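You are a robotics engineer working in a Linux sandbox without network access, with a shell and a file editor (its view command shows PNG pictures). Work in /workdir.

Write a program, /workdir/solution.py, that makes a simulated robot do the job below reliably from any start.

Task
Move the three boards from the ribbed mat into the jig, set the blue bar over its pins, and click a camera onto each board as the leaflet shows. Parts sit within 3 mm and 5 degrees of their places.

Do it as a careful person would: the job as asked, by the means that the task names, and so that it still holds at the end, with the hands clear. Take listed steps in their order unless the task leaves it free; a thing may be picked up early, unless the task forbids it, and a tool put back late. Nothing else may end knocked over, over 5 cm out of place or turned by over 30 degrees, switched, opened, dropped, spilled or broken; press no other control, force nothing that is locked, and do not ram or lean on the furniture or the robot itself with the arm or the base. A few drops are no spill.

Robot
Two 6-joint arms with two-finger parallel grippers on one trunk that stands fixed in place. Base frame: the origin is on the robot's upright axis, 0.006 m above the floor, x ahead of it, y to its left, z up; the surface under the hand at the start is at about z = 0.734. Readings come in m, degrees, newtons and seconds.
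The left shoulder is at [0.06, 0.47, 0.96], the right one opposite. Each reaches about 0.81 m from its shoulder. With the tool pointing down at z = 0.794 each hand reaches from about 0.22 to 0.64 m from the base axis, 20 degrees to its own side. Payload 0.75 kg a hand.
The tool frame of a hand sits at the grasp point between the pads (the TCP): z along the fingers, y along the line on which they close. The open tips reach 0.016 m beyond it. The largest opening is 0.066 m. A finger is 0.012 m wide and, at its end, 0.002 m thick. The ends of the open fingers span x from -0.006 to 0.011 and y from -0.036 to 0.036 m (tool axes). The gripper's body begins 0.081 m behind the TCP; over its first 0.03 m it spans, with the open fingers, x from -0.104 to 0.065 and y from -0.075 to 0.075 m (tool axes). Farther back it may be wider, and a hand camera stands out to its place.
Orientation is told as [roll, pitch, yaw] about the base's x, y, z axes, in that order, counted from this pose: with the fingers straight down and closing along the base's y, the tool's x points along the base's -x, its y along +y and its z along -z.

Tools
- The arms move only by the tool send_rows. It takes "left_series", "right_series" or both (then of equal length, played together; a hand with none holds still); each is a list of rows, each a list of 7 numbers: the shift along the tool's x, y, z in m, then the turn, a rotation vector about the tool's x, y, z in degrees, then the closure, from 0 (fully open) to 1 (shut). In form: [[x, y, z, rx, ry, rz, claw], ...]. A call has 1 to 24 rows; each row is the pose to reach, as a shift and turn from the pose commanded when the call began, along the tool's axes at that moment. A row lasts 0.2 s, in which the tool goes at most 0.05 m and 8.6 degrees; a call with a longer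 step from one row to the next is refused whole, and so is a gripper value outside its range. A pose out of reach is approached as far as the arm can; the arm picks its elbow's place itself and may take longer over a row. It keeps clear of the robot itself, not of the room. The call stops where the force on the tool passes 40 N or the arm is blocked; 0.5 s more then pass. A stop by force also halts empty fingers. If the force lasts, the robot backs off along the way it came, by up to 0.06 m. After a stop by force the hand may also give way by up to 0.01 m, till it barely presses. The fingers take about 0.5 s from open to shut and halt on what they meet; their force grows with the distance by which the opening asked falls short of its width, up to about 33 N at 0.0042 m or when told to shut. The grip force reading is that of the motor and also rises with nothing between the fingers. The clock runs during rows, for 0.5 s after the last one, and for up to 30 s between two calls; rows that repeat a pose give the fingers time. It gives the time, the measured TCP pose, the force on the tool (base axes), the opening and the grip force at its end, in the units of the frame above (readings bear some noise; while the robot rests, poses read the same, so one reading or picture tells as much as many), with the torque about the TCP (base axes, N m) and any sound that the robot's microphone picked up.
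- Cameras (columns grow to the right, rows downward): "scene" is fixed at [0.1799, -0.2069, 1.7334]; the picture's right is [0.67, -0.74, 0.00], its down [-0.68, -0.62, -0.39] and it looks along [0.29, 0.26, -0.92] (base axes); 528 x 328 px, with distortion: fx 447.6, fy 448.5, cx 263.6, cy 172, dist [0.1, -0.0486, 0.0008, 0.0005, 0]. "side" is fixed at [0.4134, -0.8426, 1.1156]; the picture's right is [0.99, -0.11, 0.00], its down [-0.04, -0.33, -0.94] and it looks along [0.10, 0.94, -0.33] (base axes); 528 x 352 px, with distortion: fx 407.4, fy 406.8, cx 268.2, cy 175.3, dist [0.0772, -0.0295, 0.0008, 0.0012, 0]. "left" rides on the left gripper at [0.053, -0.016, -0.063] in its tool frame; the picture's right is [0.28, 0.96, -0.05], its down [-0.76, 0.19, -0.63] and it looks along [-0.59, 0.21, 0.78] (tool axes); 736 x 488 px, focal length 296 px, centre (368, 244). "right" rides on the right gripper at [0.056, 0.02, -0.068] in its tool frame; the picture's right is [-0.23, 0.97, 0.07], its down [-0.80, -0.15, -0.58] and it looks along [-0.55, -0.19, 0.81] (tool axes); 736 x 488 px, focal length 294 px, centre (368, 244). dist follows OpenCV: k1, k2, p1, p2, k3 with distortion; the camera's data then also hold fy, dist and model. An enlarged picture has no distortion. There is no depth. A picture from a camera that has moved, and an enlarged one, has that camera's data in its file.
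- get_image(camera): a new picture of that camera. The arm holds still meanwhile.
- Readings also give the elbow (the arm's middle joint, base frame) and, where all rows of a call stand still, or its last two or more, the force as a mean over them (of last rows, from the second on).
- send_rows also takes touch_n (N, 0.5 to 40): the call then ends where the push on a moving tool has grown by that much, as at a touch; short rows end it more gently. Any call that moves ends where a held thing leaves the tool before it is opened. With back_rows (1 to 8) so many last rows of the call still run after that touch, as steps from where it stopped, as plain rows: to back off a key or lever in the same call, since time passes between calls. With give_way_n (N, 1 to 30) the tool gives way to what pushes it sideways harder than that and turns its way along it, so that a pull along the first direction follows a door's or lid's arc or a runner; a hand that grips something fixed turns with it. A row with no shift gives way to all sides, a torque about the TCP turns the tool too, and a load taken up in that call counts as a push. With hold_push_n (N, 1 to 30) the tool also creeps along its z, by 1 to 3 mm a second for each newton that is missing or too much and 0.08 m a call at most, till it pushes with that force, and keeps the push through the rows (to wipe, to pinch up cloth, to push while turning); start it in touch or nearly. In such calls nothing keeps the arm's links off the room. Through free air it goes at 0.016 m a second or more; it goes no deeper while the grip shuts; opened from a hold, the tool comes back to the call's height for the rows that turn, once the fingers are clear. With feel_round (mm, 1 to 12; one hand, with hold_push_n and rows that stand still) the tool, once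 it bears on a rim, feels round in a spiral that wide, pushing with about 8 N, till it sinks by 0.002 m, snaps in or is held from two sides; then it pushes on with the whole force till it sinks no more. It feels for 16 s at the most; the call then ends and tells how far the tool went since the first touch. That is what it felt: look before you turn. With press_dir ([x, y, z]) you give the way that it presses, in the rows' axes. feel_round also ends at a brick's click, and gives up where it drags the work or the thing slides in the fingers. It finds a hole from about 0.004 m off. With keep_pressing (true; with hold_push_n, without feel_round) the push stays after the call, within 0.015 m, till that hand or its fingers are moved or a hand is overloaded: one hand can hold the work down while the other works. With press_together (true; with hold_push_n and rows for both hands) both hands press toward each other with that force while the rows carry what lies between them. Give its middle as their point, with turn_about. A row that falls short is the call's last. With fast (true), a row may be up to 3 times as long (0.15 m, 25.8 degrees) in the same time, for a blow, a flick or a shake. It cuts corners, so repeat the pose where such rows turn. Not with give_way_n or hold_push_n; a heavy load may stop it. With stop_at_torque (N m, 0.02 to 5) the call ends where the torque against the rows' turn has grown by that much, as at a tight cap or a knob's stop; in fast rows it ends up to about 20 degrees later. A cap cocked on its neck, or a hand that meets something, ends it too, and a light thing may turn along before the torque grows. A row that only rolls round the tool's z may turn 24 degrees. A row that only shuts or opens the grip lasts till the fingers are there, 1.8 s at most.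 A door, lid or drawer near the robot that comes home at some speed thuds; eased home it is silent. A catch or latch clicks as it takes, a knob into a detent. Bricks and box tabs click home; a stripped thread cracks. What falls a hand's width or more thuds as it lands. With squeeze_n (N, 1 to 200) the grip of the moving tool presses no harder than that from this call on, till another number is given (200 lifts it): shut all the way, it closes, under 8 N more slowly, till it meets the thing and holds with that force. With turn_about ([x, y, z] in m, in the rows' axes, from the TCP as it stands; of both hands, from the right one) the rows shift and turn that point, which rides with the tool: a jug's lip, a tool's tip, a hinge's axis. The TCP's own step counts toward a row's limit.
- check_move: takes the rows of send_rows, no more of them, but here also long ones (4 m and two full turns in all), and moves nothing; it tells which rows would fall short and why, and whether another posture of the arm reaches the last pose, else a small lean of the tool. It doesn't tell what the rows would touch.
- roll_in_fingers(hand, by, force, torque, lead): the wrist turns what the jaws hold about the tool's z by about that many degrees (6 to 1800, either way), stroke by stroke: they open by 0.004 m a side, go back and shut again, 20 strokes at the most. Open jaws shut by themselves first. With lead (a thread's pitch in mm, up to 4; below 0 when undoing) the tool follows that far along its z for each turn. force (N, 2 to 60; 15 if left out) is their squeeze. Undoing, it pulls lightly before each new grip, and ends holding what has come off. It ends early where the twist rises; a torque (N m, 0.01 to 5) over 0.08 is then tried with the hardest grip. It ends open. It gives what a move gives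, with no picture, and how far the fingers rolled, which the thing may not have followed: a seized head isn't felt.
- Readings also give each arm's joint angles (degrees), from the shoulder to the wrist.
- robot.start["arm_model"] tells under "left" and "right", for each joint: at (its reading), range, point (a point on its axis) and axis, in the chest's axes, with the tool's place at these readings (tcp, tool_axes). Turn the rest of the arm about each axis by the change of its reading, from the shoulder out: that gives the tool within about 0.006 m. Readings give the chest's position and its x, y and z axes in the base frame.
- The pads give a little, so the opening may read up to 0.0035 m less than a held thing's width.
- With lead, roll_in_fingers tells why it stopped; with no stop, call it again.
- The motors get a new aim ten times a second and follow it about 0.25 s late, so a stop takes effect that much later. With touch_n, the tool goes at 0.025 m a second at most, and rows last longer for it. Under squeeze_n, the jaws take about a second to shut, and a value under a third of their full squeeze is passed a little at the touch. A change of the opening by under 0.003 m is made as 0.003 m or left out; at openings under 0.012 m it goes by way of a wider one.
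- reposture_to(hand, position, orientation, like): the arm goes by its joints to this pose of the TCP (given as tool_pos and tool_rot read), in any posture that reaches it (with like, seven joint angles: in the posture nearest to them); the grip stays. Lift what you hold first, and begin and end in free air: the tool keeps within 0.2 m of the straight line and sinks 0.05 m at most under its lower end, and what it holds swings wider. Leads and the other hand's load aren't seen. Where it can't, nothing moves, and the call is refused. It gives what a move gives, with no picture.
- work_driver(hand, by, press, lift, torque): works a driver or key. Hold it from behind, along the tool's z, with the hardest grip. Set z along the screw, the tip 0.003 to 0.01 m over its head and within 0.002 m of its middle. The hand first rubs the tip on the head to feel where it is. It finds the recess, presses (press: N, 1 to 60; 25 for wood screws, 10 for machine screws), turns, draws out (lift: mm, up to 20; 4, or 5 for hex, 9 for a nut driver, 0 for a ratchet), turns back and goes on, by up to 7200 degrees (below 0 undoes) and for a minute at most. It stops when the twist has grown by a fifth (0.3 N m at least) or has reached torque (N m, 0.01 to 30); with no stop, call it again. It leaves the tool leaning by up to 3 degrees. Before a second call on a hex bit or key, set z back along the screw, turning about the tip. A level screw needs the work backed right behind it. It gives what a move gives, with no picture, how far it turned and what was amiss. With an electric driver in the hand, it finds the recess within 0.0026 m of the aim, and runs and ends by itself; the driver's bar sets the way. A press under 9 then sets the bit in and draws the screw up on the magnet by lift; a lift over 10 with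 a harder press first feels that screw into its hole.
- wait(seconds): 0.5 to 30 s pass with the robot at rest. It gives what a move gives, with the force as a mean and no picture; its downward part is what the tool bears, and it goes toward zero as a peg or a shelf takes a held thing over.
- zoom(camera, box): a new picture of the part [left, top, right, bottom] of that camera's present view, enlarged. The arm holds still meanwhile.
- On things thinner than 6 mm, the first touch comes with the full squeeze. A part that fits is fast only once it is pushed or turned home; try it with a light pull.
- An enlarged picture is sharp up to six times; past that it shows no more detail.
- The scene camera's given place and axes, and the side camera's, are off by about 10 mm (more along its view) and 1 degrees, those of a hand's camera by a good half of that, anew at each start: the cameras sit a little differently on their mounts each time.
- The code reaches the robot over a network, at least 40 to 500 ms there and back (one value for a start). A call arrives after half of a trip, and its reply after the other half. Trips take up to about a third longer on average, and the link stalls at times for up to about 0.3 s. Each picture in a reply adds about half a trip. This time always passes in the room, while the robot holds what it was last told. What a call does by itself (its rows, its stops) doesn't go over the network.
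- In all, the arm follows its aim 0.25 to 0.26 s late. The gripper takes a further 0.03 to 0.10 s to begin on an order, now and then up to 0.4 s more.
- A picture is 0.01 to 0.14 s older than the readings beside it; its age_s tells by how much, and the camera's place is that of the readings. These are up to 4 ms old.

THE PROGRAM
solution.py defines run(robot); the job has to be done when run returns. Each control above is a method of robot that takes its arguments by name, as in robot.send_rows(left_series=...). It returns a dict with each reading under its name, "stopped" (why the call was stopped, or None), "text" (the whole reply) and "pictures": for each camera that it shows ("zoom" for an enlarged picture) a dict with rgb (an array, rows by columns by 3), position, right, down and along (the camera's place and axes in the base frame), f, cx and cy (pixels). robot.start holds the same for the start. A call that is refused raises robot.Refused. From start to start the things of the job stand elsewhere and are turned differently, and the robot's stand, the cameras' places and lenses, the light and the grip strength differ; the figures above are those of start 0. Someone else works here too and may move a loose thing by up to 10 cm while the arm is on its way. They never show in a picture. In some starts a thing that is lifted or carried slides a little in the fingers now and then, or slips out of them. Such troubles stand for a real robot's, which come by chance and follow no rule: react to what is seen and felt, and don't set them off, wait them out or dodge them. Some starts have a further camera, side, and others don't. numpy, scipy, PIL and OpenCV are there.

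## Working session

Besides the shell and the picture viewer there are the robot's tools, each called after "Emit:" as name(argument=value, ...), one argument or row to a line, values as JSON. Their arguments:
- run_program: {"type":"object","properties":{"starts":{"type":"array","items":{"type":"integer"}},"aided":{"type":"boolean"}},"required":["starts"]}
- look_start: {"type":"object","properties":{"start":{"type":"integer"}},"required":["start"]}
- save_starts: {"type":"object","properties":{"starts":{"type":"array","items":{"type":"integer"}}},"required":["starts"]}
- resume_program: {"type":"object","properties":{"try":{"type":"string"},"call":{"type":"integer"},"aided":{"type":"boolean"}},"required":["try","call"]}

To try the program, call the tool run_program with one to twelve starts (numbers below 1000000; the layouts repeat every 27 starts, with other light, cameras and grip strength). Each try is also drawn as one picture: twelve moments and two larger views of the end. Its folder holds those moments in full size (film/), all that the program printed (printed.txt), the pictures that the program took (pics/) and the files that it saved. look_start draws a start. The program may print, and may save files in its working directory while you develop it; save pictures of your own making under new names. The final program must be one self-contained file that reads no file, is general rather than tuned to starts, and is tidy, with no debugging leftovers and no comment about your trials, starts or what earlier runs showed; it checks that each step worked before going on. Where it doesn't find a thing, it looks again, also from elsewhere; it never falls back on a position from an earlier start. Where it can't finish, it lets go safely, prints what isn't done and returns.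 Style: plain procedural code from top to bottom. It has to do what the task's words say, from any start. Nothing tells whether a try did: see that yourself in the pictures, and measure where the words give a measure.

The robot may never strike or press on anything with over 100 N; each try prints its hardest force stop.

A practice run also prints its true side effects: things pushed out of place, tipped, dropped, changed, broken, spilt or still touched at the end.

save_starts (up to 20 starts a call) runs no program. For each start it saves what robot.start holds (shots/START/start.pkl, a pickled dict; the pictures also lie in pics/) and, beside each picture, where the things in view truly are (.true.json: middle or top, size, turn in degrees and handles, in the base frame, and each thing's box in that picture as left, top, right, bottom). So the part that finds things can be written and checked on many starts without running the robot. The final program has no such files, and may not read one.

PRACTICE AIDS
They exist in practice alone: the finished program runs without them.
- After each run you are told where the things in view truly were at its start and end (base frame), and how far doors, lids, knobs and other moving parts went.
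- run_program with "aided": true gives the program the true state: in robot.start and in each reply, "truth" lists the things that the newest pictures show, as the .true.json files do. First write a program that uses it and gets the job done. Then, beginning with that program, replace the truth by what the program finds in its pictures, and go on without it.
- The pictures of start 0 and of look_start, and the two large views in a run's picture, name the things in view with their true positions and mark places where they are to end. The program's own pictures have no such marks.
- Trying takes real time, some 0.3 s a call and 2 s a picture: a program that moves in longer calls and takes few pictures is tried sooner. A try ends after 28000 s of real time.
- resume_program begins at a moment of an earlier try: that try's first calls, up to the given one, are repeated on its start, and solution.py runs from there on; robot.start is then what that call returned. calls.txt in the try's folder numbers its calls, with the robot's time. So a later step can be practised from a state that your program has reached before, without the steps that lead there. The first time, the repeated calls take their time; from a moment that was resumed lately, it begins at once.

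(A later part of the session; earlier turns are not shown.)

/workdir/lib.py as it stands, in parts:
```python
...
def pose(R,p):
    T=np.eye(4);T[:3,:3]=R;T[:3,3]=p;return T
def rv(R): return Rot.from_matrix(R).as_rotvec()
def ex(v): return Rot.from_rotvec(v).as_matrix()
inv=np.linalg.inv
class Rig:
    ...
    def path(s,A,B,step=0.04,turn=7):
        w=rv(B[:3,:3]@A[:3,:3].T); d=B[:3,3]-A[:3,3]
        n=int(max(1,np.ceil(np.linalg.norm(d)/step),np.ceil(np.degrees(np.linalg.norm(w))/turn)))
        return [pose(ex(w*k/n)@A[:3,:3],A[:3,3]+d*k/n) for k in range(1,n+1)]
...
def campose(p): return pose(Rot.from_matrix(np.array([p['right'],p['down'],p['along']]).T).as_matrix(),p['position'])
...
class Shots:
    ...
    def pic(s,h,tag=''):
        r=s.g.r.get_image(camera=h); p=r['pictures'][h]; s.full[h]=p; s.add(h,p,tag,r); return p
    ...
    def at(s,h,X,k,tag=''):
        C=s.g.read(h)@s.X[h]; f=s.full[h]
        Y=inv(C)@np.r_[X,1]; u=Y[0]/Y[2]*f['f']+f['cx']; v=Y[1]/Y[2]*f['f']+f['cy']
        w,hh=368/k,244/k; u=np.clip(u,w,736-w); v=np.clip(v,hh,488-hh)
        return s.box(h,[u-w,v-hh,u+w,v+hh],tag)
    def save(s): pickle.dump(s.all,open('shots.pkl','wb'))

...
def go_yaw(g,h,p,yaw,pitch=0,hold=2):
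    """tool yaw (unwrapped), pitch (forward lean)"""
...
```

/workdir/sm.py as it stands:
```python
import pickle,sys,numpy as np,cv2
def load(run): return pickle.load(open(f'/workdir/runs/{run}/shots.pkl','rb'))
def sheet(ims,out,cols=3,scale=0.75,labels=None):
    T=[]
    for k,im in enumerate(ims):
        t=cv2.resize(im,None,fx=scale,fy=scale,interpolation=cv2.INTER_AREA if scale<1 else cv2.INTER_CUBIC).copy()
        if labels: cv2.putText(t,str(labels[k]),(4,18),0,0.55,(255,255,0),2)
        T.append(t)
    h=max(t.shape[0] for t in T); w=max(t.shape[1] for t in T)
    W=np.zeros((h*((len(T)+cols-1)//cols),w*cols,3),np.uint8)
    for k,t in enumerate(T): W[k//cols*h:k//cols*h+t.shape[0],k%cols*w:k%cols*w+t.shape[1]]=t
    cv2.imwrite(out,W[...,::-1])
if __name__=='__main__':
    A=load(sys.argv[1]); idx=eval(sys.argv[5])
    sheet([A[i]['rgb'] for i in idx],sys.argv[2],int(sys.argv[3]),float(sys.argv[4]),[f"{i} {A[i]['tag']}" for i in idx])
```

View /workdir/v/a.png

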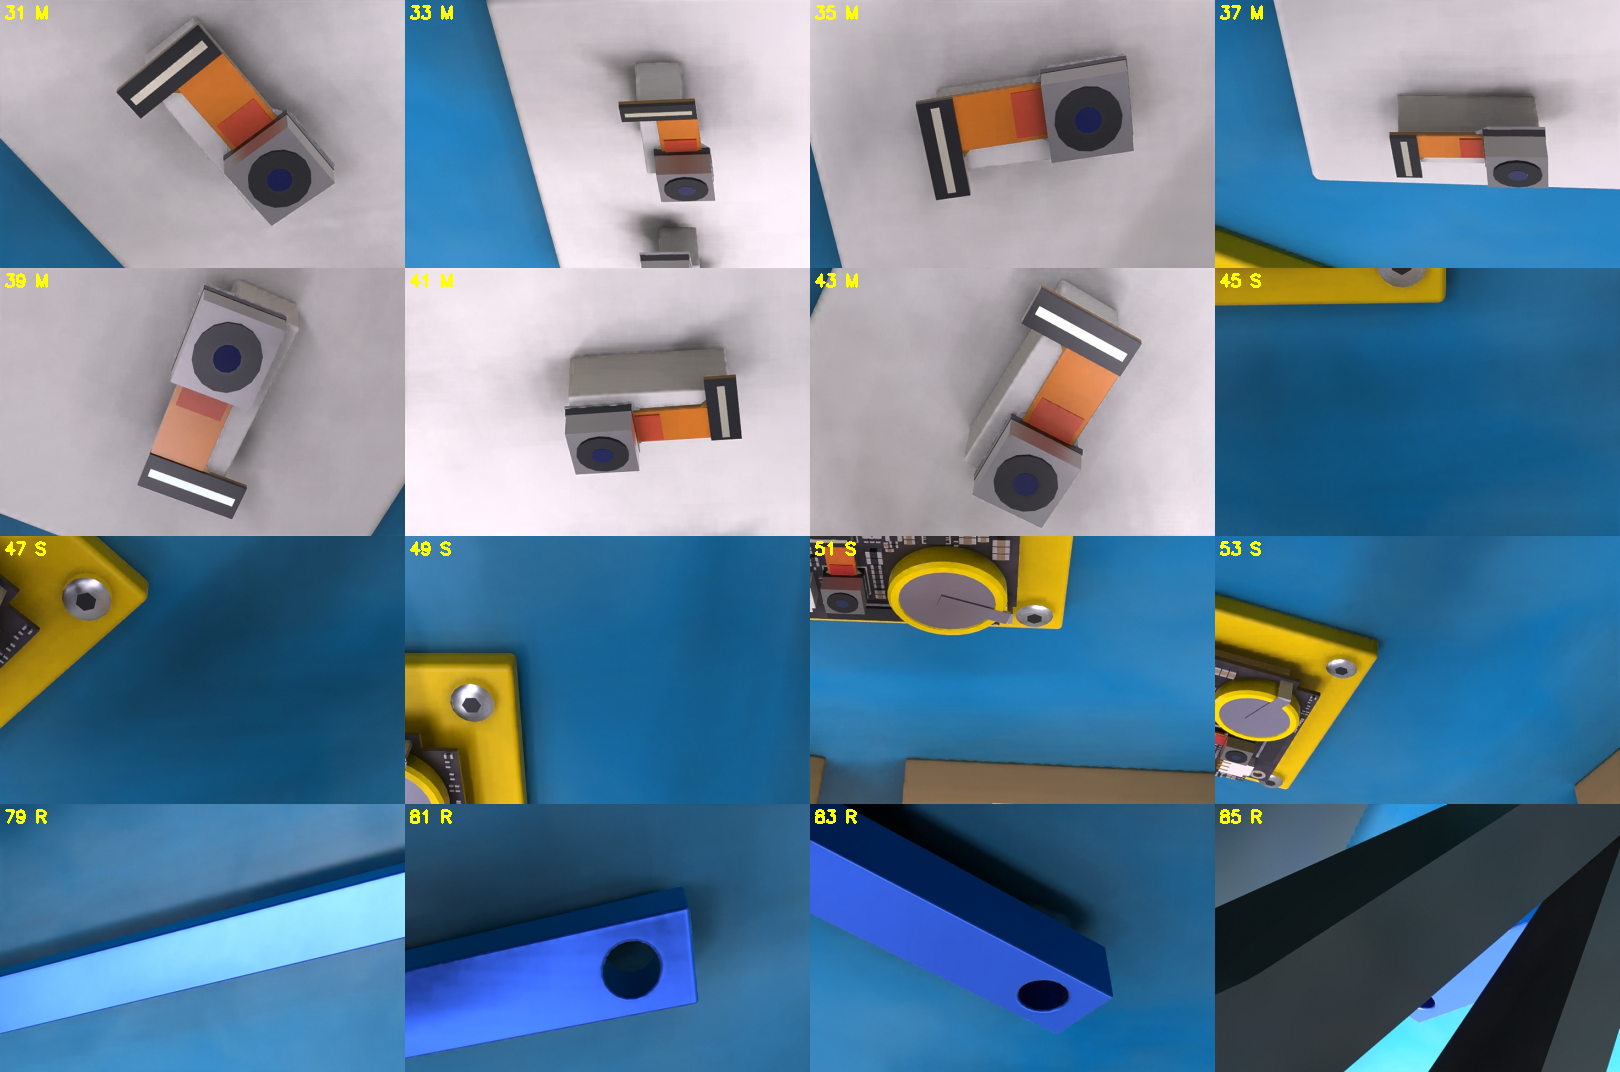

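View /workdir/v/b.png

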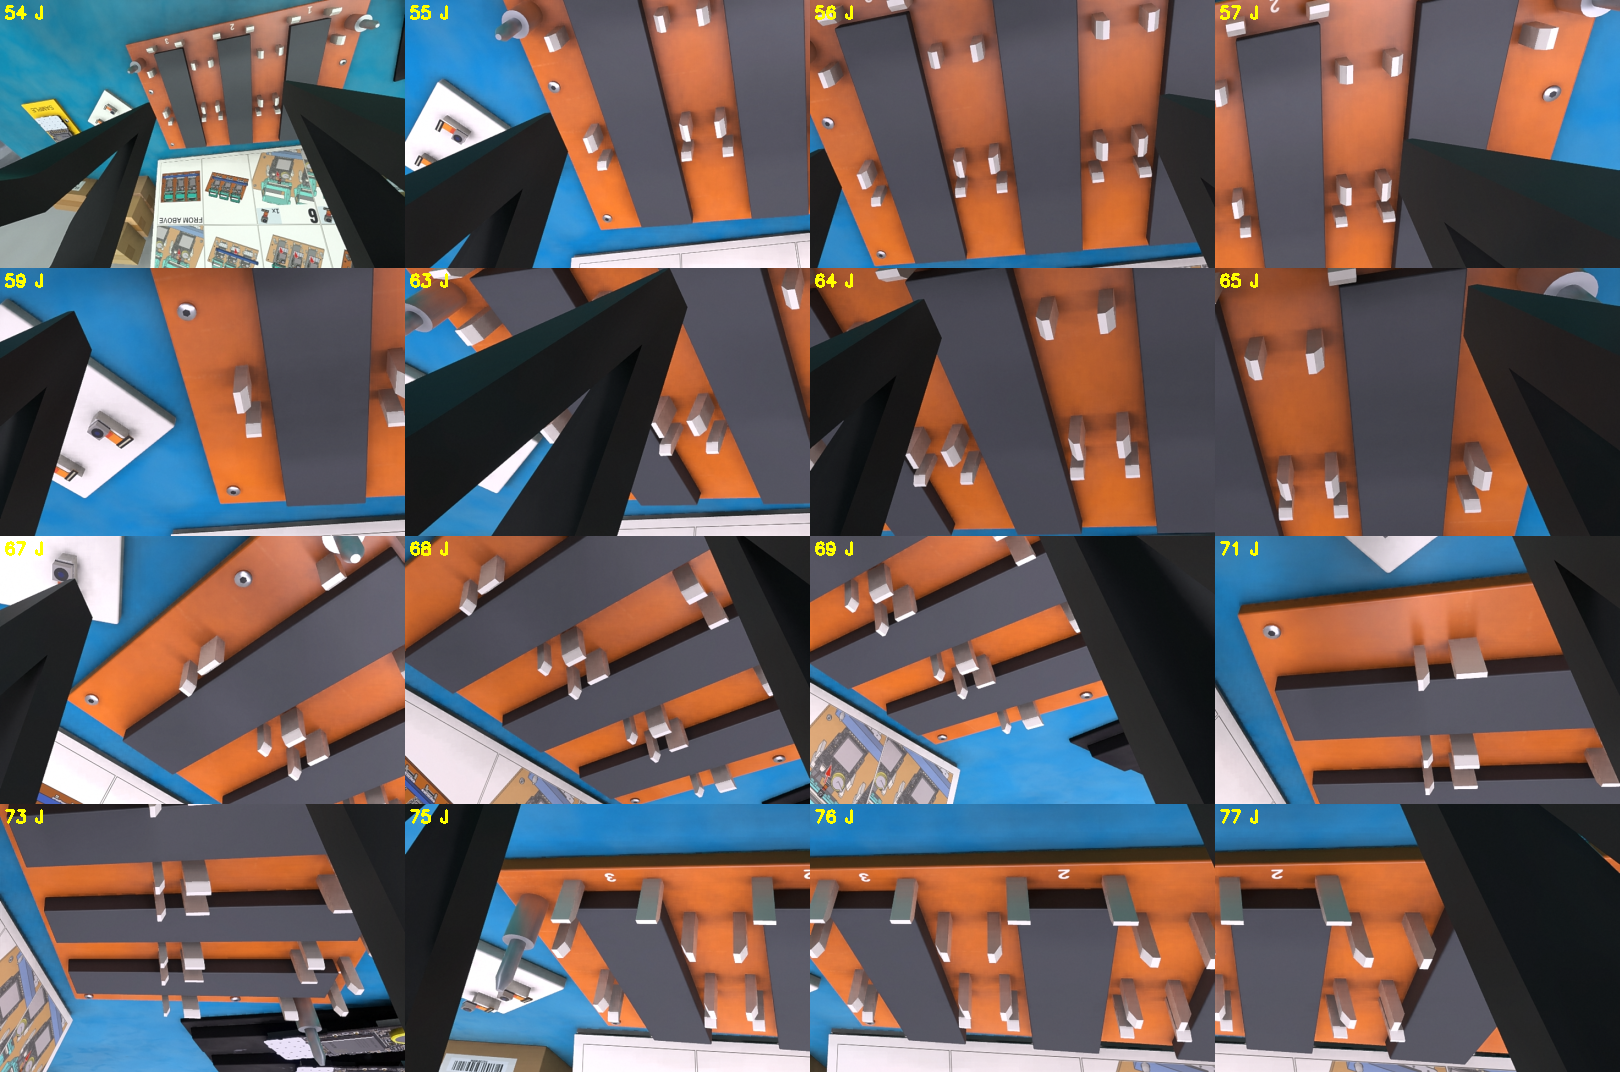

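```bash
cd /workdir
cat > ba.py <<'E'
import numpy as np,cv2
from lib import *
from sm import *
from scipy.optimize import least_squares
from scipy.sparse import lil_matrix
def ortho(a,C,xr,yr,z,res):
    """C: camera pose in the thing's frame (mm). picture: x up, y left"""
    xs=np.arange(xr[1],xr[0],-res)-res/2; ys=np.arange(yr[1],yr[0],-res)-res/2
    X=np.stack(np.broadcast_arrays(xs[:,None],ys[None,:],z),-1)
    Y=(X-C[:3,3])@C[:3,:3]; p=a['p']
    u=(Y[...,0]/Y[...,2]*p['f']+p['cx']-.5).astype(np.float32); v=(Y[...,1]/Y[...,2]*p['f']+p['cy']-.5).astype(np.float32)
    return cv2.remap(a['rgb'],u,v,cv2.INTER_CUBIC),(u>0)&(u<735)&(v>0)&(v<487)&(Y[...,2]>0),u,v
def grid(im,xr,yr,res,step=10):
    im=im.copy()
    for x in np.arange(np.ceil(xr[0]/step)*step,xr[1],step):
        r=int(round((xr[1]-x)/res-.5)); im[r,::4]=(0,255,0); cv2.putText(im,f'{x:g}',(0,r),0,0.4,(255,255,0),1)
    for y in np.arange(np.ceil(yr[0]/step)*step,yr[1],step):
        c=int(round((yr[1]-y)/res-.5)); im[::4,c]=(0,255,0); cv2.putText(im,f'{y:g}',(c,12),0,0.4,(255,255,0),1)
    return im
def mm(T): T=T.copy(); T[:3,3]*=1000; return T
def step(T,d): return T@pose(ex(d[3:]),d[:3])
E
cat > ba_board.py <<'E'
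from ba import *
A=load('007_start10')[:30]
B=pose(ex([0,0,np.radians(179)]),[471,200,754.])
C=[inv(B)@mm(campose(A[5*v]['p'])) for v in range(6)]
sift=cv2.SIFT_create(contrastThreshold=0.02)
xr,yr,res=(-75,75),(-45,45),0.15
def feats(v,C):
    P=[];D=[]
    for i in range(5*v+1,5*v+5):
        im,ok,u,w=ortho(A[i],C,xr,yr,0,res)
        k,d=sift.detectAndCompute(cv2.cvtColor(im,cv2.COLOR_RGB2GRAY),cv2.erode(ok.astype(np.uint8),np.ones((15,15))))
        if not k: continue
        xy=np.array([q.pt for q in k]); X=np.c_[xr[1]-(xy[:,1]+.5)*res,yr[1]-(xy[:,0]+.5)*res,0*xy[:,0]]
        Y=(X-C[:3,3])@C[:3,:3]; P.append(np.c_[X[:,:2],Y[:,:2]/Y[:,2:]]); D.append(d)
    return np.vstack(P),np.vstack(D)
for it in range(2):
    F=[feats(v,C[v]) for v in range(6)]
    M=[]
    for a in range(6):
        for b in range(a+1,6):
            m=cv2.BFMatcher().knnMatch(F[a][1],F[b][1],k=4)
            pr=[(x[0].queryIdx,x[0].trainIdx) for x in m if x[0].distance<0.7*x[3].distance and np.linalg.norm(F[a][0][x[0].queryIdx,:2]-F[b][0][x[0].trainIdx,:2])<(20 if it==0 else 1)]
            pa=np.array([F[a][0][i] for i,j in pr]); pb=np.array([F[b][0][j] for i,j in pr])
            H,inl=cv2.findHomography(pa[:,:2],pb[:,:2],cv2.RANSAC,0.15,maxIters=5000); inl=inl.ravel()>0
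            print(a,b,len(pr),inl.sum(),end='; '); M.append((a,b,pa[inl,2:],pb[inl,2:]))
    def hitp(Cv,n):
        d=np.c_[n,np.ones(len(n))]@Cv[:3,:3].T; return (Cv[:3,3]-d*Cv[2,3]/d[:,2:])[:,:2]
    C0=[inv(B)@mm(campose(A[5*v]['p'])) for v in range(6)]
    def fun(x):
        Cs=[step(C[v],x[6*v:6*v+6]*[1,1,1,.01,.01,.01]) for v in range(6)]
        s=np.mean([c[2,3] for c in Cs])/np.mean([c[2,3] for c in C0])
        r=[(hitp(Cs[a],na)-hitp(Cs[b],nb)).ravel()/0.05/s for a,b,na,nb in M]
        r+=[(Cs[v][:3,3]-C0[v][:3,3])/20 for v in range(6)]
        return np.concatenate(r)
    r=least_squares(fun,np.zeros(36),loss='soft_l1')
    C=[step(C[v],r.x[6*v:6*v+6]*[1,1,1,.01,.01,.01]) for v in range(6)]
    print('\nmed',np.median(np.abs(r.fun))*0.05)
    for v in range(6): print(np.round(C[v][:3,3]-C0[v][:3,3],1),np.round(np.degrees(rv(C[v][:3,:3]@C0[v][:3,:3].T)),2))
pickle.dump(C,open('boardC.pkl','wb'))
E
python3 ba_board.py
cat > t.py <<'E'
from ba import *
A=load('007_start10')[:30]; C=pickle.load(open('boardC.pkl','rb'))
xr,yr,res=(-75,75),(-45,45),0.15
T=[]
for v in (4,1):
    W=None
    for i in range(5*v,5*v+5):
        im,ok,_,_=ortho(A[i],C[v],xr,yr,0,res)
        if W is None: W=im
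        W[ok]=im[ok]
    T.append(grid(W,xr,yr,res))
cv2.imwrite('v/a.png',np.hstack(T)[...,::-1])
E
python3 t.py
```

```text
0 1 1434 610; 0 2 338 66; 0 3 1217 495; 0 4 1448 608; 0 5 676 250; 1 2 738 172; 1 3 3287 2038; 1 4 1445 554; 1 5 894 292; 2 3 283 77; 2 4 234 65; 2 5 156 59; 3 4 2640 1560; 3 5 1581 644; 4 5 2491 1395; 
med 0.04460808114949153
[ 17.4 -21.5  -0.7] [ -1.15  -1.85 -10.85]
[-8.9 -9.1 -1.3] [ -1.51  -1.63 -10.86]
[-32.1  -3.9  -3.8] [ -1.1   -2.82 -10.94]
[-4.6  5.9 -2.5] [ -1.21  -1.2  -10.8 ]
[ 9.1 10.3 -3.4] [ -1.03  -0.98 -10.82]
[ 9.1 15.3 -3.3] [ -0.91  -1.13 -10.8 ]
0 1 1119 656; 0 2 167 86; 0 3 928 482; 0 4 1082 612; 0 5 495 233; 1 2 311 175; 1 3 3069 2139; 1 4 1128 629; 1 5 593 310; 2 3 162 89; 2 4 154 76; 2 5 89 62; 3 4 2340 1611; 3 5 1101 734; 4 5 2030 1358; 
med 0.04093219050309153
[ 12.6 -11.6  -0.2] [-0.83 -2.12 -4.37]
[-4.  -5.8 -0.8] [-1.41 -1.74 -4.37]
[-12.   -4.3  -2.1] [-0.97 -2.02 -4.3 ]
[-3.3  3.2 -2.2] [-1.13 -1.35 -4.32]
[ 3.6  8.2 -3.1] [-0.94 -1.18 -4.34]
[ 3.5 10.4 -3. ] [-0.88 -1.21 -4.32]
```

View /workdir/v/a.png

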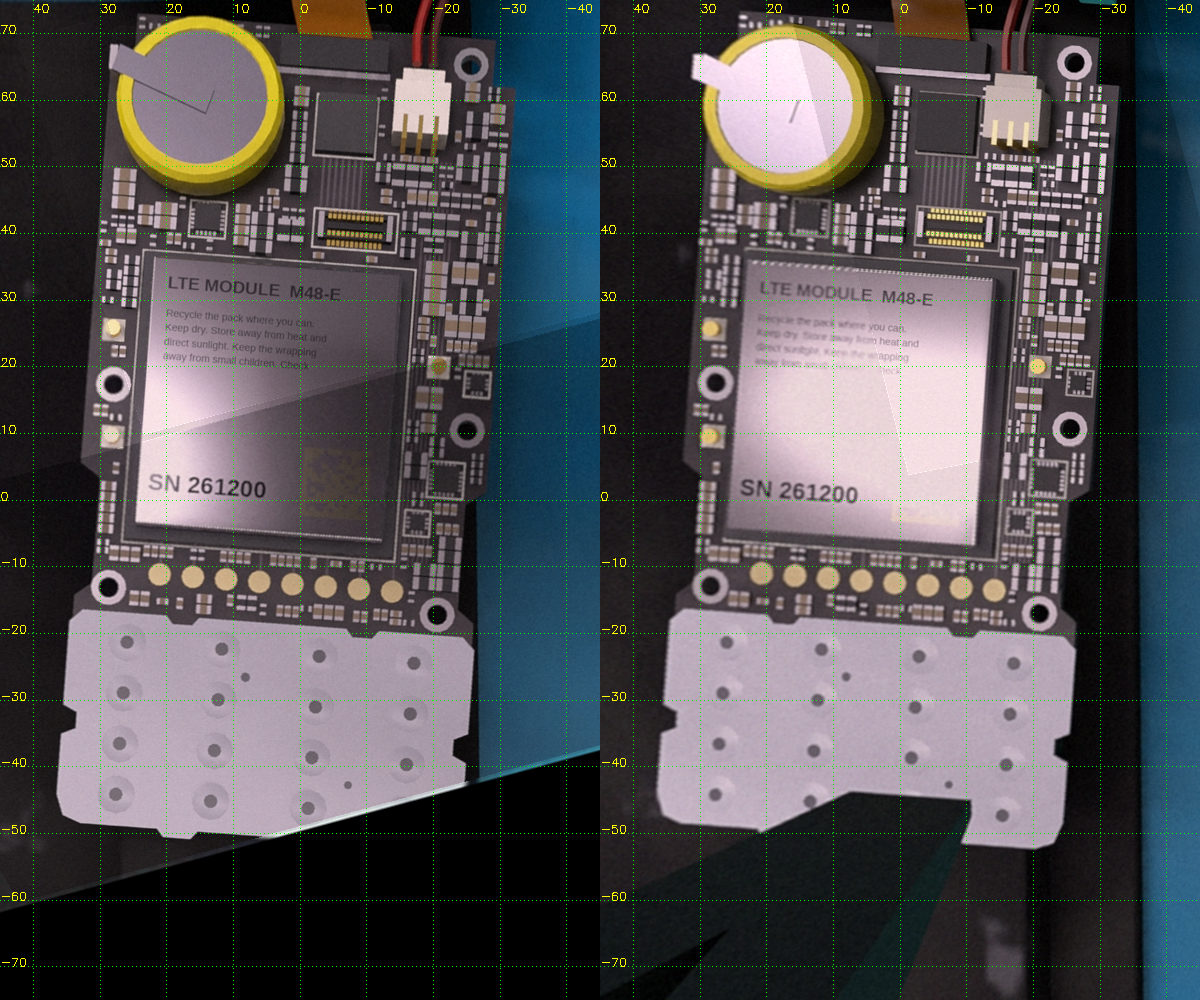

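```bash
cd /workdir; cat > t.py <<'E'
from ba import *
A=load('007_start10')[:30]; C=pickle.load(open('boardC.pkl','rb'))
def mosaic(v,C,xr,yr,res,z=0):
    W=None
    for i in range(5*v,5*v+5):
        im,ok,_,_=ortho(A[i],C[v],xr,yr,z,res)
        if W is None: W=im
        W[ok]=im[ok]
    return W
xr,yr,res=(-75,75),(-45,45),0.1
W=mosaic(1,C,xr,yr,res).astype(float)
from scipy import ndimage as ni
gold=(W[...,0]-W[...,2])
P=[]
for y in np.linspace(21,-13.7,8):
    x=-11.1+(y-21)*0.078
    r,c=int((xr[1]-x)/res),int((yr[1]-y)/res); s=gold[r-23:r+24,c-23:c+24]; m=s>s.max()*0.5
    l,n=ni.label(m); m=l==l[23,23]; cy,cx=ni.center_of_mass(m); P.append([xr[1]-(r-23+cy+.5)*res,yr[1]-(c-23+cx+.5)*res])
P=np.array(P); print(P, np.linalg.norm(np.diff(P,axis=0),axis=1))
k=np.polyfit(P[:,1],P[:,0],1); ang=np.arctan(k[0]); print(np.degrees(ang),P.mean(0))
R=ex([0,0,-ang]); o=np.r_[P.mean(0),0]+R@[22.5,0,0]
C2=[inv(pose(R,o))@c for c in C]
pickle.dump(C2,open('boardC2.pkl','wb'))
xr,yr,res=(-66,70),(-35,35),0.125
cv2.imwrite('v/a.png',np.hstack([grid(mosaic(v,C2,xr,yr,res),xr,yr,res,5) for v in (0,3,4)])[...,::-1])
# pixel convention
for i in (21,22,24):
    a,ok,_,_=ortho(A[20],C2[4],(0,60),(-25,25),0,0.1); b,ok2,_,_=ortho(A[i],C2[4],(0,60),(-25,25),0,0.1)
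    a=a.mean(2).astype(np.float32); b=cv2.GaussianBlur(b.mean(2).astype(np.float32),(0,0),5)
    try: print(cv2.findTransformECC(a,b,np.eye(2,3,dtype=np.float32),cv2.MOTION_TRANSLATION,(3,100,1e-5),(ok&ok2).astype(np.uint8),5)[1][:,2]*0.1)
    except Exception as e: print('x')
E
python3 t.py
```

```text
[[-11.00121951  20.74575822]
 [-11.34254984  15.74947534]
 [-11.72781316  10.76719745]
 [-12.08771368   5.78450855]
 [-12.44658485   0.79578442]
 [-12.81892178  -4.19534884]
 [-13.17592202  -9.18624868]
 [-13.56097955 -14.15775027]] [5.00792861 4.99715127 4.99566984 5.00161543 5.00500209 5.00365171
 4.98639121]
4.194106329759359 [-12.27021305   3.28792202]Traceback (most recent call last):
  File "/workdir/t.py", line 25, in <module>
    cv2.imwrite('v/a.png',np.hstack([grid(mosaic(v,C2,xr,yr,res),xr,yr,res,5) for v in (0,3,4)])[...,::-1])
                                     ~~~~^^^^^^^^^^^^^^^^^^^^^^^^^^^^^^^^^^^^
  File "/workdir/ba.py", line 18, in grid
    c=int(round((yr[1]-y)/res-.5)); im[::4,c]=(0,255,0); cv2.putText(im,f'{y:g}',(c,12),0,0.4,(255,255,0),1)
                                    ~~^^^^^^^
IndexError: index 560 is out of bounds for axis 1 with size 560
```

View /workdir/v/a.png

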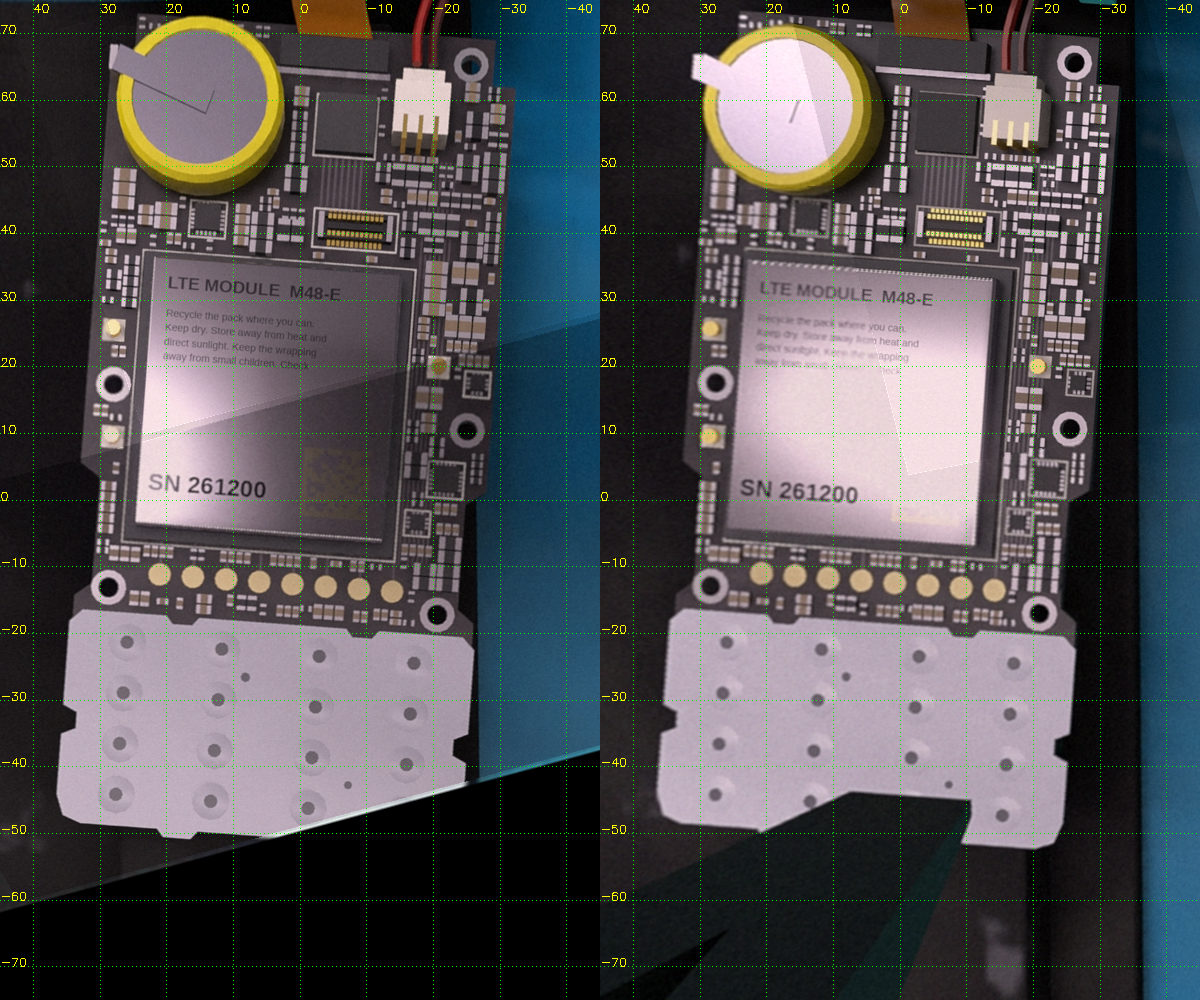

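```bash
cd /workdir; sed -i 's/r=int(round((xr\[1\]-x)\/res-.5));/r=min(len(im)-1,int(round((xr[1]-x)\/res-.5)));/; s/c=int(round((yr\[1\]-y)\/res-.5));/c=min(im.shape[1]-1,int(round((yr[1]-y)\/res-.5)));/' ba.py; python3 t.py | tail -3
```

```text
[-0.03814582  0.00046945]
[0.01561281 0.02693788]
[ 0.01048089 -0.00110032]
```

View /workdir/v/a.png

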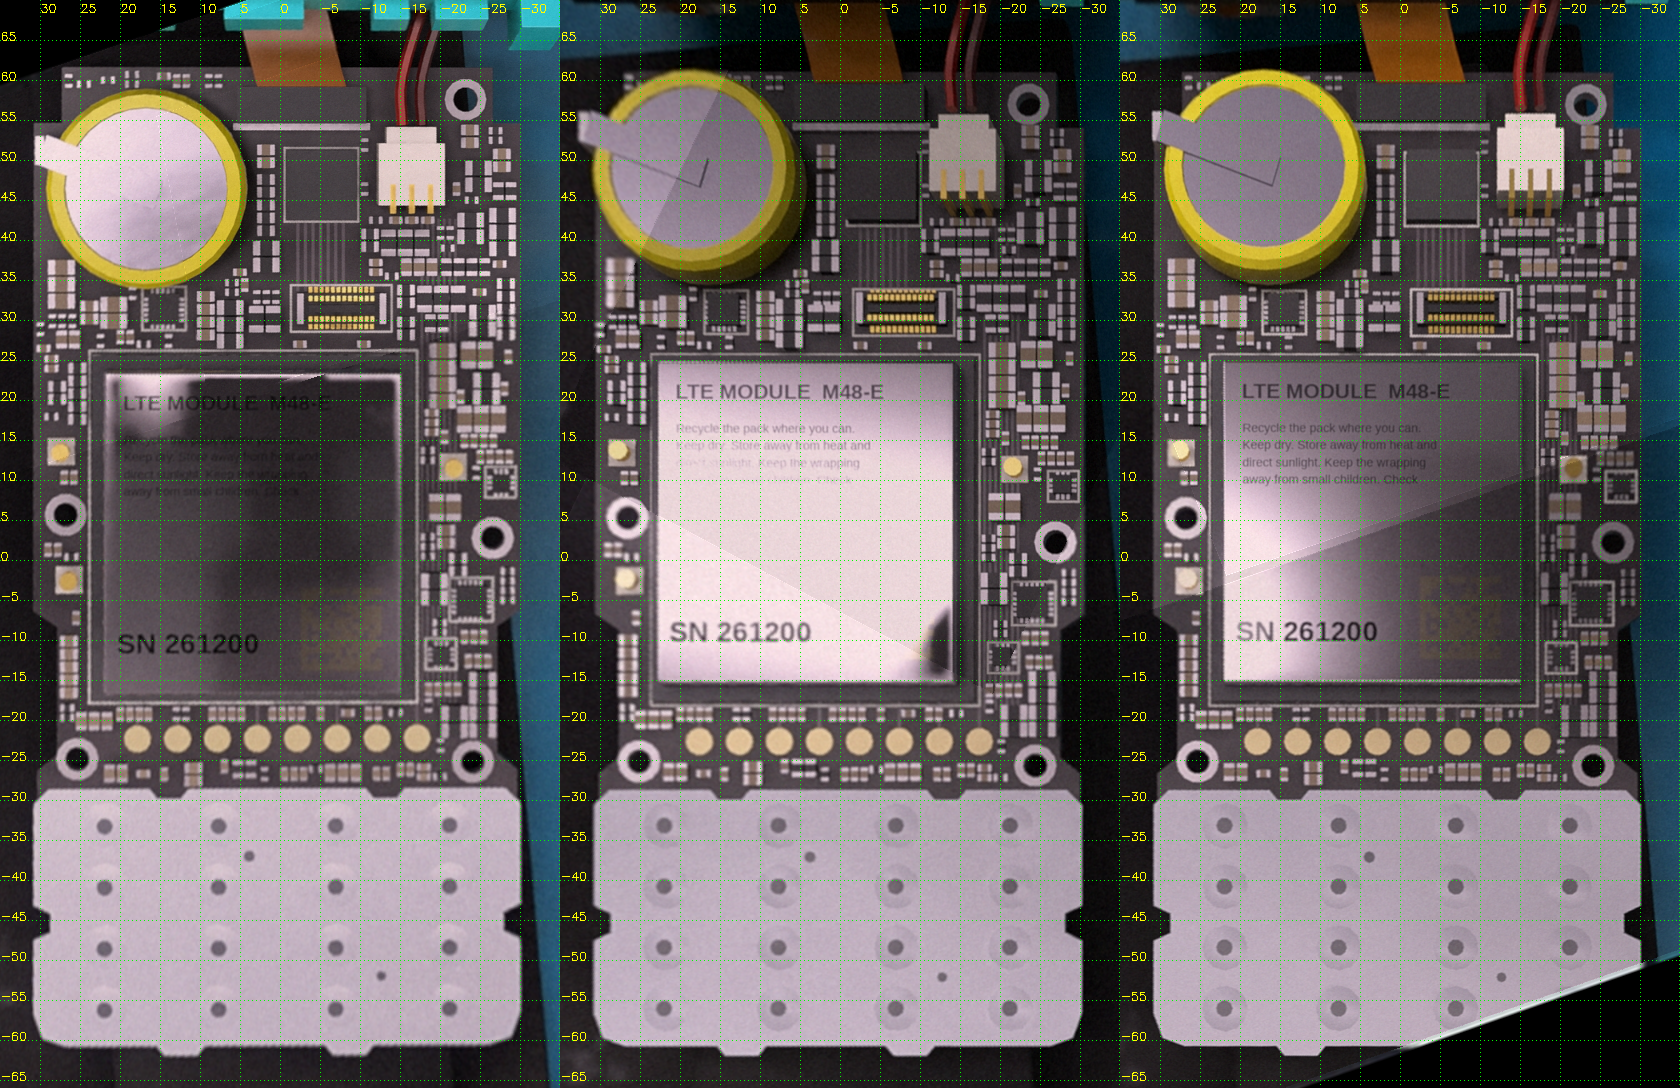

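```bash
cd /workdir; cat > t.py <<'E'
from ba import *
A=load('007_start10')
for i in (54,58,62,66,70,74): print(np.round([A[i+k]['p']['position']*1000 for k in range(4)],1).tolist())
sheet([A[i]['rgb'] for i in (54,66,70,74)],'v/a.png',2,1.1,[54,66,70,74])
E
python3 t.py
```

```text
[[429.4, -216.4, 1012.4], [429.4, -216.4, 1012.4], [429.4, -216.4, 1012.4], [429.4, -216.4, 1012.4]]
[[427.3, -314.5, 913.4], [427.3, -314.5, 913.4], [427.3, -314.5, 913.4], [427.3, -314.5, 913.4]]
[[425.1, -137.3, 911.5], [425.1, -137.3, 911.5], [425.1, -137.3, 911.5], [425.1, -137.3, 911.5]]
[[423.1, -426.5, 929.9], [423.1, -426.5, 929.9], [423.1, -426.5, 929.9], [423.1, -426.5, 929.9]]
[[539.2, -503.8, 891.0], [539.2, -503.8, 891.0], [539.2, -503.8, 891.0], [539.2, -503.8, 891.0]]
[[289.9, -199.1, 862.0], [289.9, -199.1, 862.0], [289.9, -199.1, 862.0], [289.9, -199.1, 862.0]]
```

View /workdir/v/a.png

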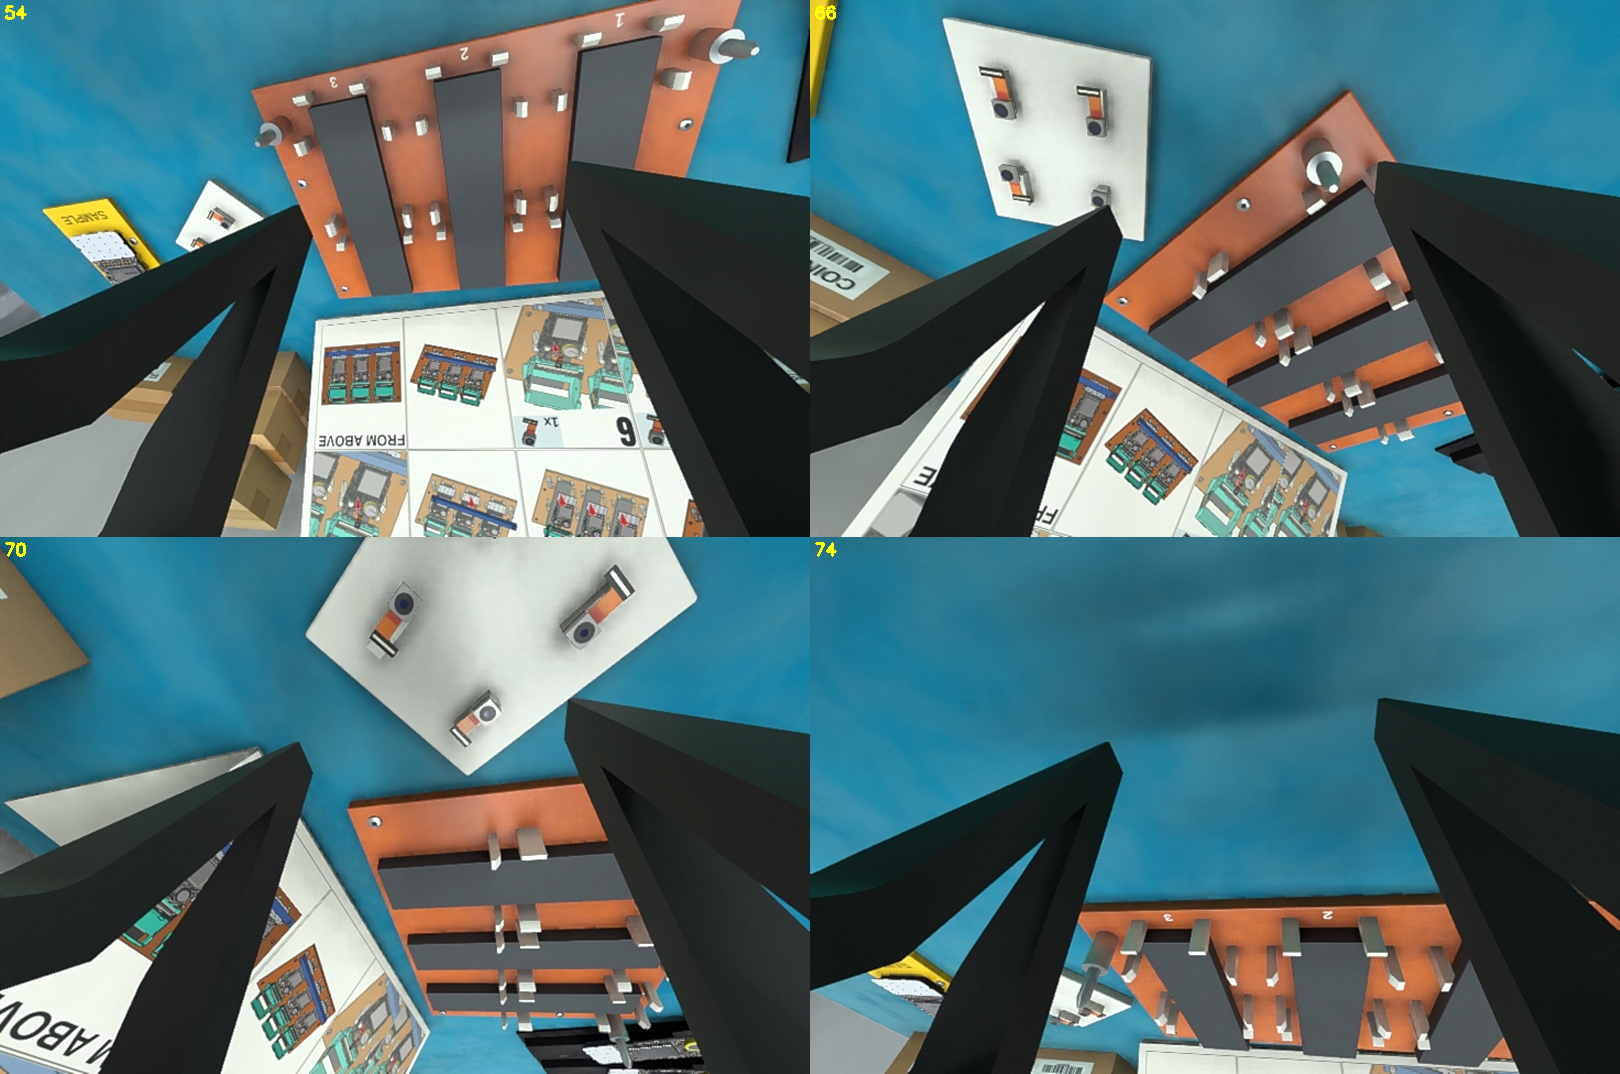

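```bash
cd /workdir; cat > t.py <<'E'
from ba import *
A=load('007_start10')
def hit(a,uv,z):
    p=a['p']; d=(uv[0]-p['cx'])/p['f']*p['right']+(uv[1]-p['cy'])/p['f']*p['down']+p['along']; return p['position']+d*(z-p['position'][2])/d[2]
print(hit(A[51],(32/.55,66/.55),0.753))
for uv in [(253,88),(339,297),(686,124),(301,184),(345,289)]: print(hit(A[54],np.array(uv)/1.1,0.746))
for uv in [(728,46),(270,132)]: print(hit(A[54],np.array(uv)/1.1,0.77))
E
python3 t.py
cat > solution.py <<'E'
import sys,os; sys.path.insert(0,'/workdir')
from lib import *
def run(robot):
    g=Rig(robot); S=Shots(g)
    def view(h,X,yaw,back,up,pitch=0):
        d=np.array([np.cos(np.radians(yaw)),np.sin(np.radians(yaw)),0])
        go_yaw(g,h,np.array(X)-back*d+[0,0,up],yaw,pitch,hold=4)
    go_yaw(g,'left',[0.3,0.3,0.95],0)
    go_yaw(g,'right',[0.45,-0.55,0.9],0)
    Sm=np.array([0.607,-0.655,0.752])
    for yaw,back,up,pitch in [(-8,0.02,0.05,0),(-50,0.03,0.05,0),(-98,0.02,0.05,0),(-8,0.12,0.035,0),(-80,0.12,0.04,0),(30,0.06,0.05,0)]:
        view('right',Sm,yaw,back,up,pitch)
        S.pic('right','S')
        S.at('right',Sm,2,'S')
        S.at('right',Sm,5,'S')
    J=np.array([0.55,-0.25,0.75])
    go_yaw(g,'right',[0.45,-0.4,0.92],0)
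    e=np.array([0.15,0.99,0]); f=np.array([0.99,-0.15,0])
    for yaw,back,up,off in [(-8,0.02,0.2,0),(-8,0.02,0.13,-0.1),(-8,0.06,0.13,0.07),(82,0.0,0.14,-0.12),(-98,0.0,0.14,0.02)]:
        view('right',J+off*e,yaw,back,up)
        S.pic('right','J')
        for box in ([0,0,294,195],[221,0,515,195],[442,0,736,195],[221,160,515,355]): S.box('right',box,'J')
    Pn=J-0.143*e-0.02*f+[0,0,0.015]
    for yaw,back,up in [(-8,0.14,0.035),(40,0.13,0.04),(82,0.12,0.035)]:
        view('right',Pn,yaw,back,up)
        S.pic('right','P'); S.at('right',Pn,3,'P'); S.at('right',Pn,5,'P')
    go_yaw(g,'right',[0.3,-0.35,0.9],0)
    Bar=np.array([0.243,-0.226,0.747]); d=np.array([0.292,0.956,0])
    for X,yaw,back,up in [(Bar,-17,-0.03,0.2),(Bar-0.14*d,-17,0,0.06),(Bar-0.14*d,73,0.1,0.03),(Bar-0.14*d,120,0.1,0.03)]:
        view('right',X,yaw,back,up)
        S.pic('right','R')
        S.at('right',X,4,'R')
    S.save()
E
```

```text
[ 0.58091819 -0.63801659  0.753     ]
[ 0.42730759 -0.36828244  0.746     ]
[ 0.63887821 -0.40268473  0.746     ]
[ 0.54933206 -0.079601    0.746     ]
[ 0.50582567 -0.37314089  0.746     ]
[ 0.62953977 -0.39036018  0.746     ]
[ 0.49997445 -0.07621257  0.77      ]
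[ 0.45613878 -0.36011111  0.77      ]
```

```bash
cd /workdir; sed -i 's/Sm=np.array(\[0.607,-0.655,0.752\])/Sm=np.array([0.574,-0.638,0.752])/; s/J=np.array(\[0.55,-0.25,0.75\])/J=np.array([0.52,-0.225,0.75])/; s/Pn=J-0.143\*e-0.02\*f+\[0,0,0.015\]/Pn=np.array([0.456,-0.36,0.768])/' solution.py
```

```text
(no output)
```

Emit:
run_program(
  starts=[10],
  aided=true,
)

```text
start 10: the program ran to its end; ended at 105 s after 83 calls; force stops 0; side effects: none; picture: runs/008_start10/film.png
truly, at the start (base frame, m): terminal board middle [0.471, 0.2, 0.758], turned 89.0 degrees; terminal board middle [0.457, 0.1, 0.758], turned 87.0 degrees; terminal board middle [0.474, -0.005, 0.758], turned 106.0 degrees; hold-down bar middle [0.243, -0.226, 0.747], turned -107.0 degrees; scanner camera module middle [0.499, -0.463, 0.755], turned -61.0 degrees; scanner camera module middle [0.519, -0.505, 0.755], turned -63.0 degrees; scanner camera module middle [0.546, -0.438, 0.755], turned 112.0 degrees; scanner camera module middle [0.562, -0.485, 0.755], turned 118.0 degrees; third receipt printer middle [0.382, -0.03, 0.762], turned to -12.9 degrees (shut 0.0, open 40.0); second receipt printer middle [0.361, 0.106, 0.762], turned to -12.9 degrees (shut 0.0, open 40.0); first receipt printer middle [0.375, 0.203, 0.762], turned to -12.9 degrees (shut 0.0, open 40.0); ribbed foam mat middle [0.501, 0.104, 0.745], turned -86.0 degrees; module rest middle [0.532, -0.472, 0.746], turned -65.0 degrees
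truly, at the end (base frame, m): terminal board middle [0.471, 0.2, 0.758], turned 89.0 degrees; terminal board middle [0.457, 0.1, 0.758], turned 87.0 degrees; terminal board middle [0.474, -0.005, 0.758], turned 106.0 degrees; hold-down bar middle [0.243, -0.226, 0.747], turned -107.0 degrees; scanner camera module middle [0.499, -0.463, 0.755], turned -61.0 degrees; scanner camera module middle [0.519, -0.505, 0.755], turned -63.0 degrees; scanner camera module middle [0.546, -0.438, 0.755], turned 112.0 degrees; scanner camera module middle [0.562, -0.485, 0.755], turned 118.0 degrees; first receipt printer middle [0.375, 0.203, 0.762], turned to -12.9 degrees (shut 0.0, open 40.0); second receipt printer middle [0.361, 0.106, 0.762], turned to -12.9 degrees (shut 0.0, open 40.0); ribbed foam mat middle [0.501, 0.104, 0.745], turned -86.0 degrees; module rest middle [0.532, -0.472, 0.746], turned -65.0 degrees; third receipt printer middle [0.382, -0.03, 0.762], turned to -12.9 degrees (shut 0.0, open 40.0)
truly, parts that move: third receipt printer turns from 0 (shut) to 40 (open) degrees: -12.9 at the start, -12.9 to -12.9 on the way, -12.9 at the end; second receipt printer turns from 0 (shut) to 40 (open) degrees: -12.9 at the start, -12.9 to -12.9 on the way, -12.9 at the end; first receipt printer turns from 0 (shut) to 40 (open) degrees: -12.9 at the start, -12.9 to -12.9 on the way, -12.9 at the end
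```

```bash
cd /workdir; python3 sm.py 008_start10 v/a.png 3 0.72 "[2,5,8,11,14,17,44,47,50,53,57,59]"; python3 sm.py 008_start10 v/b.png 3 0.72 "[18,23,28,33,38,24,25,26,52]"
```

```text
(no output)
```

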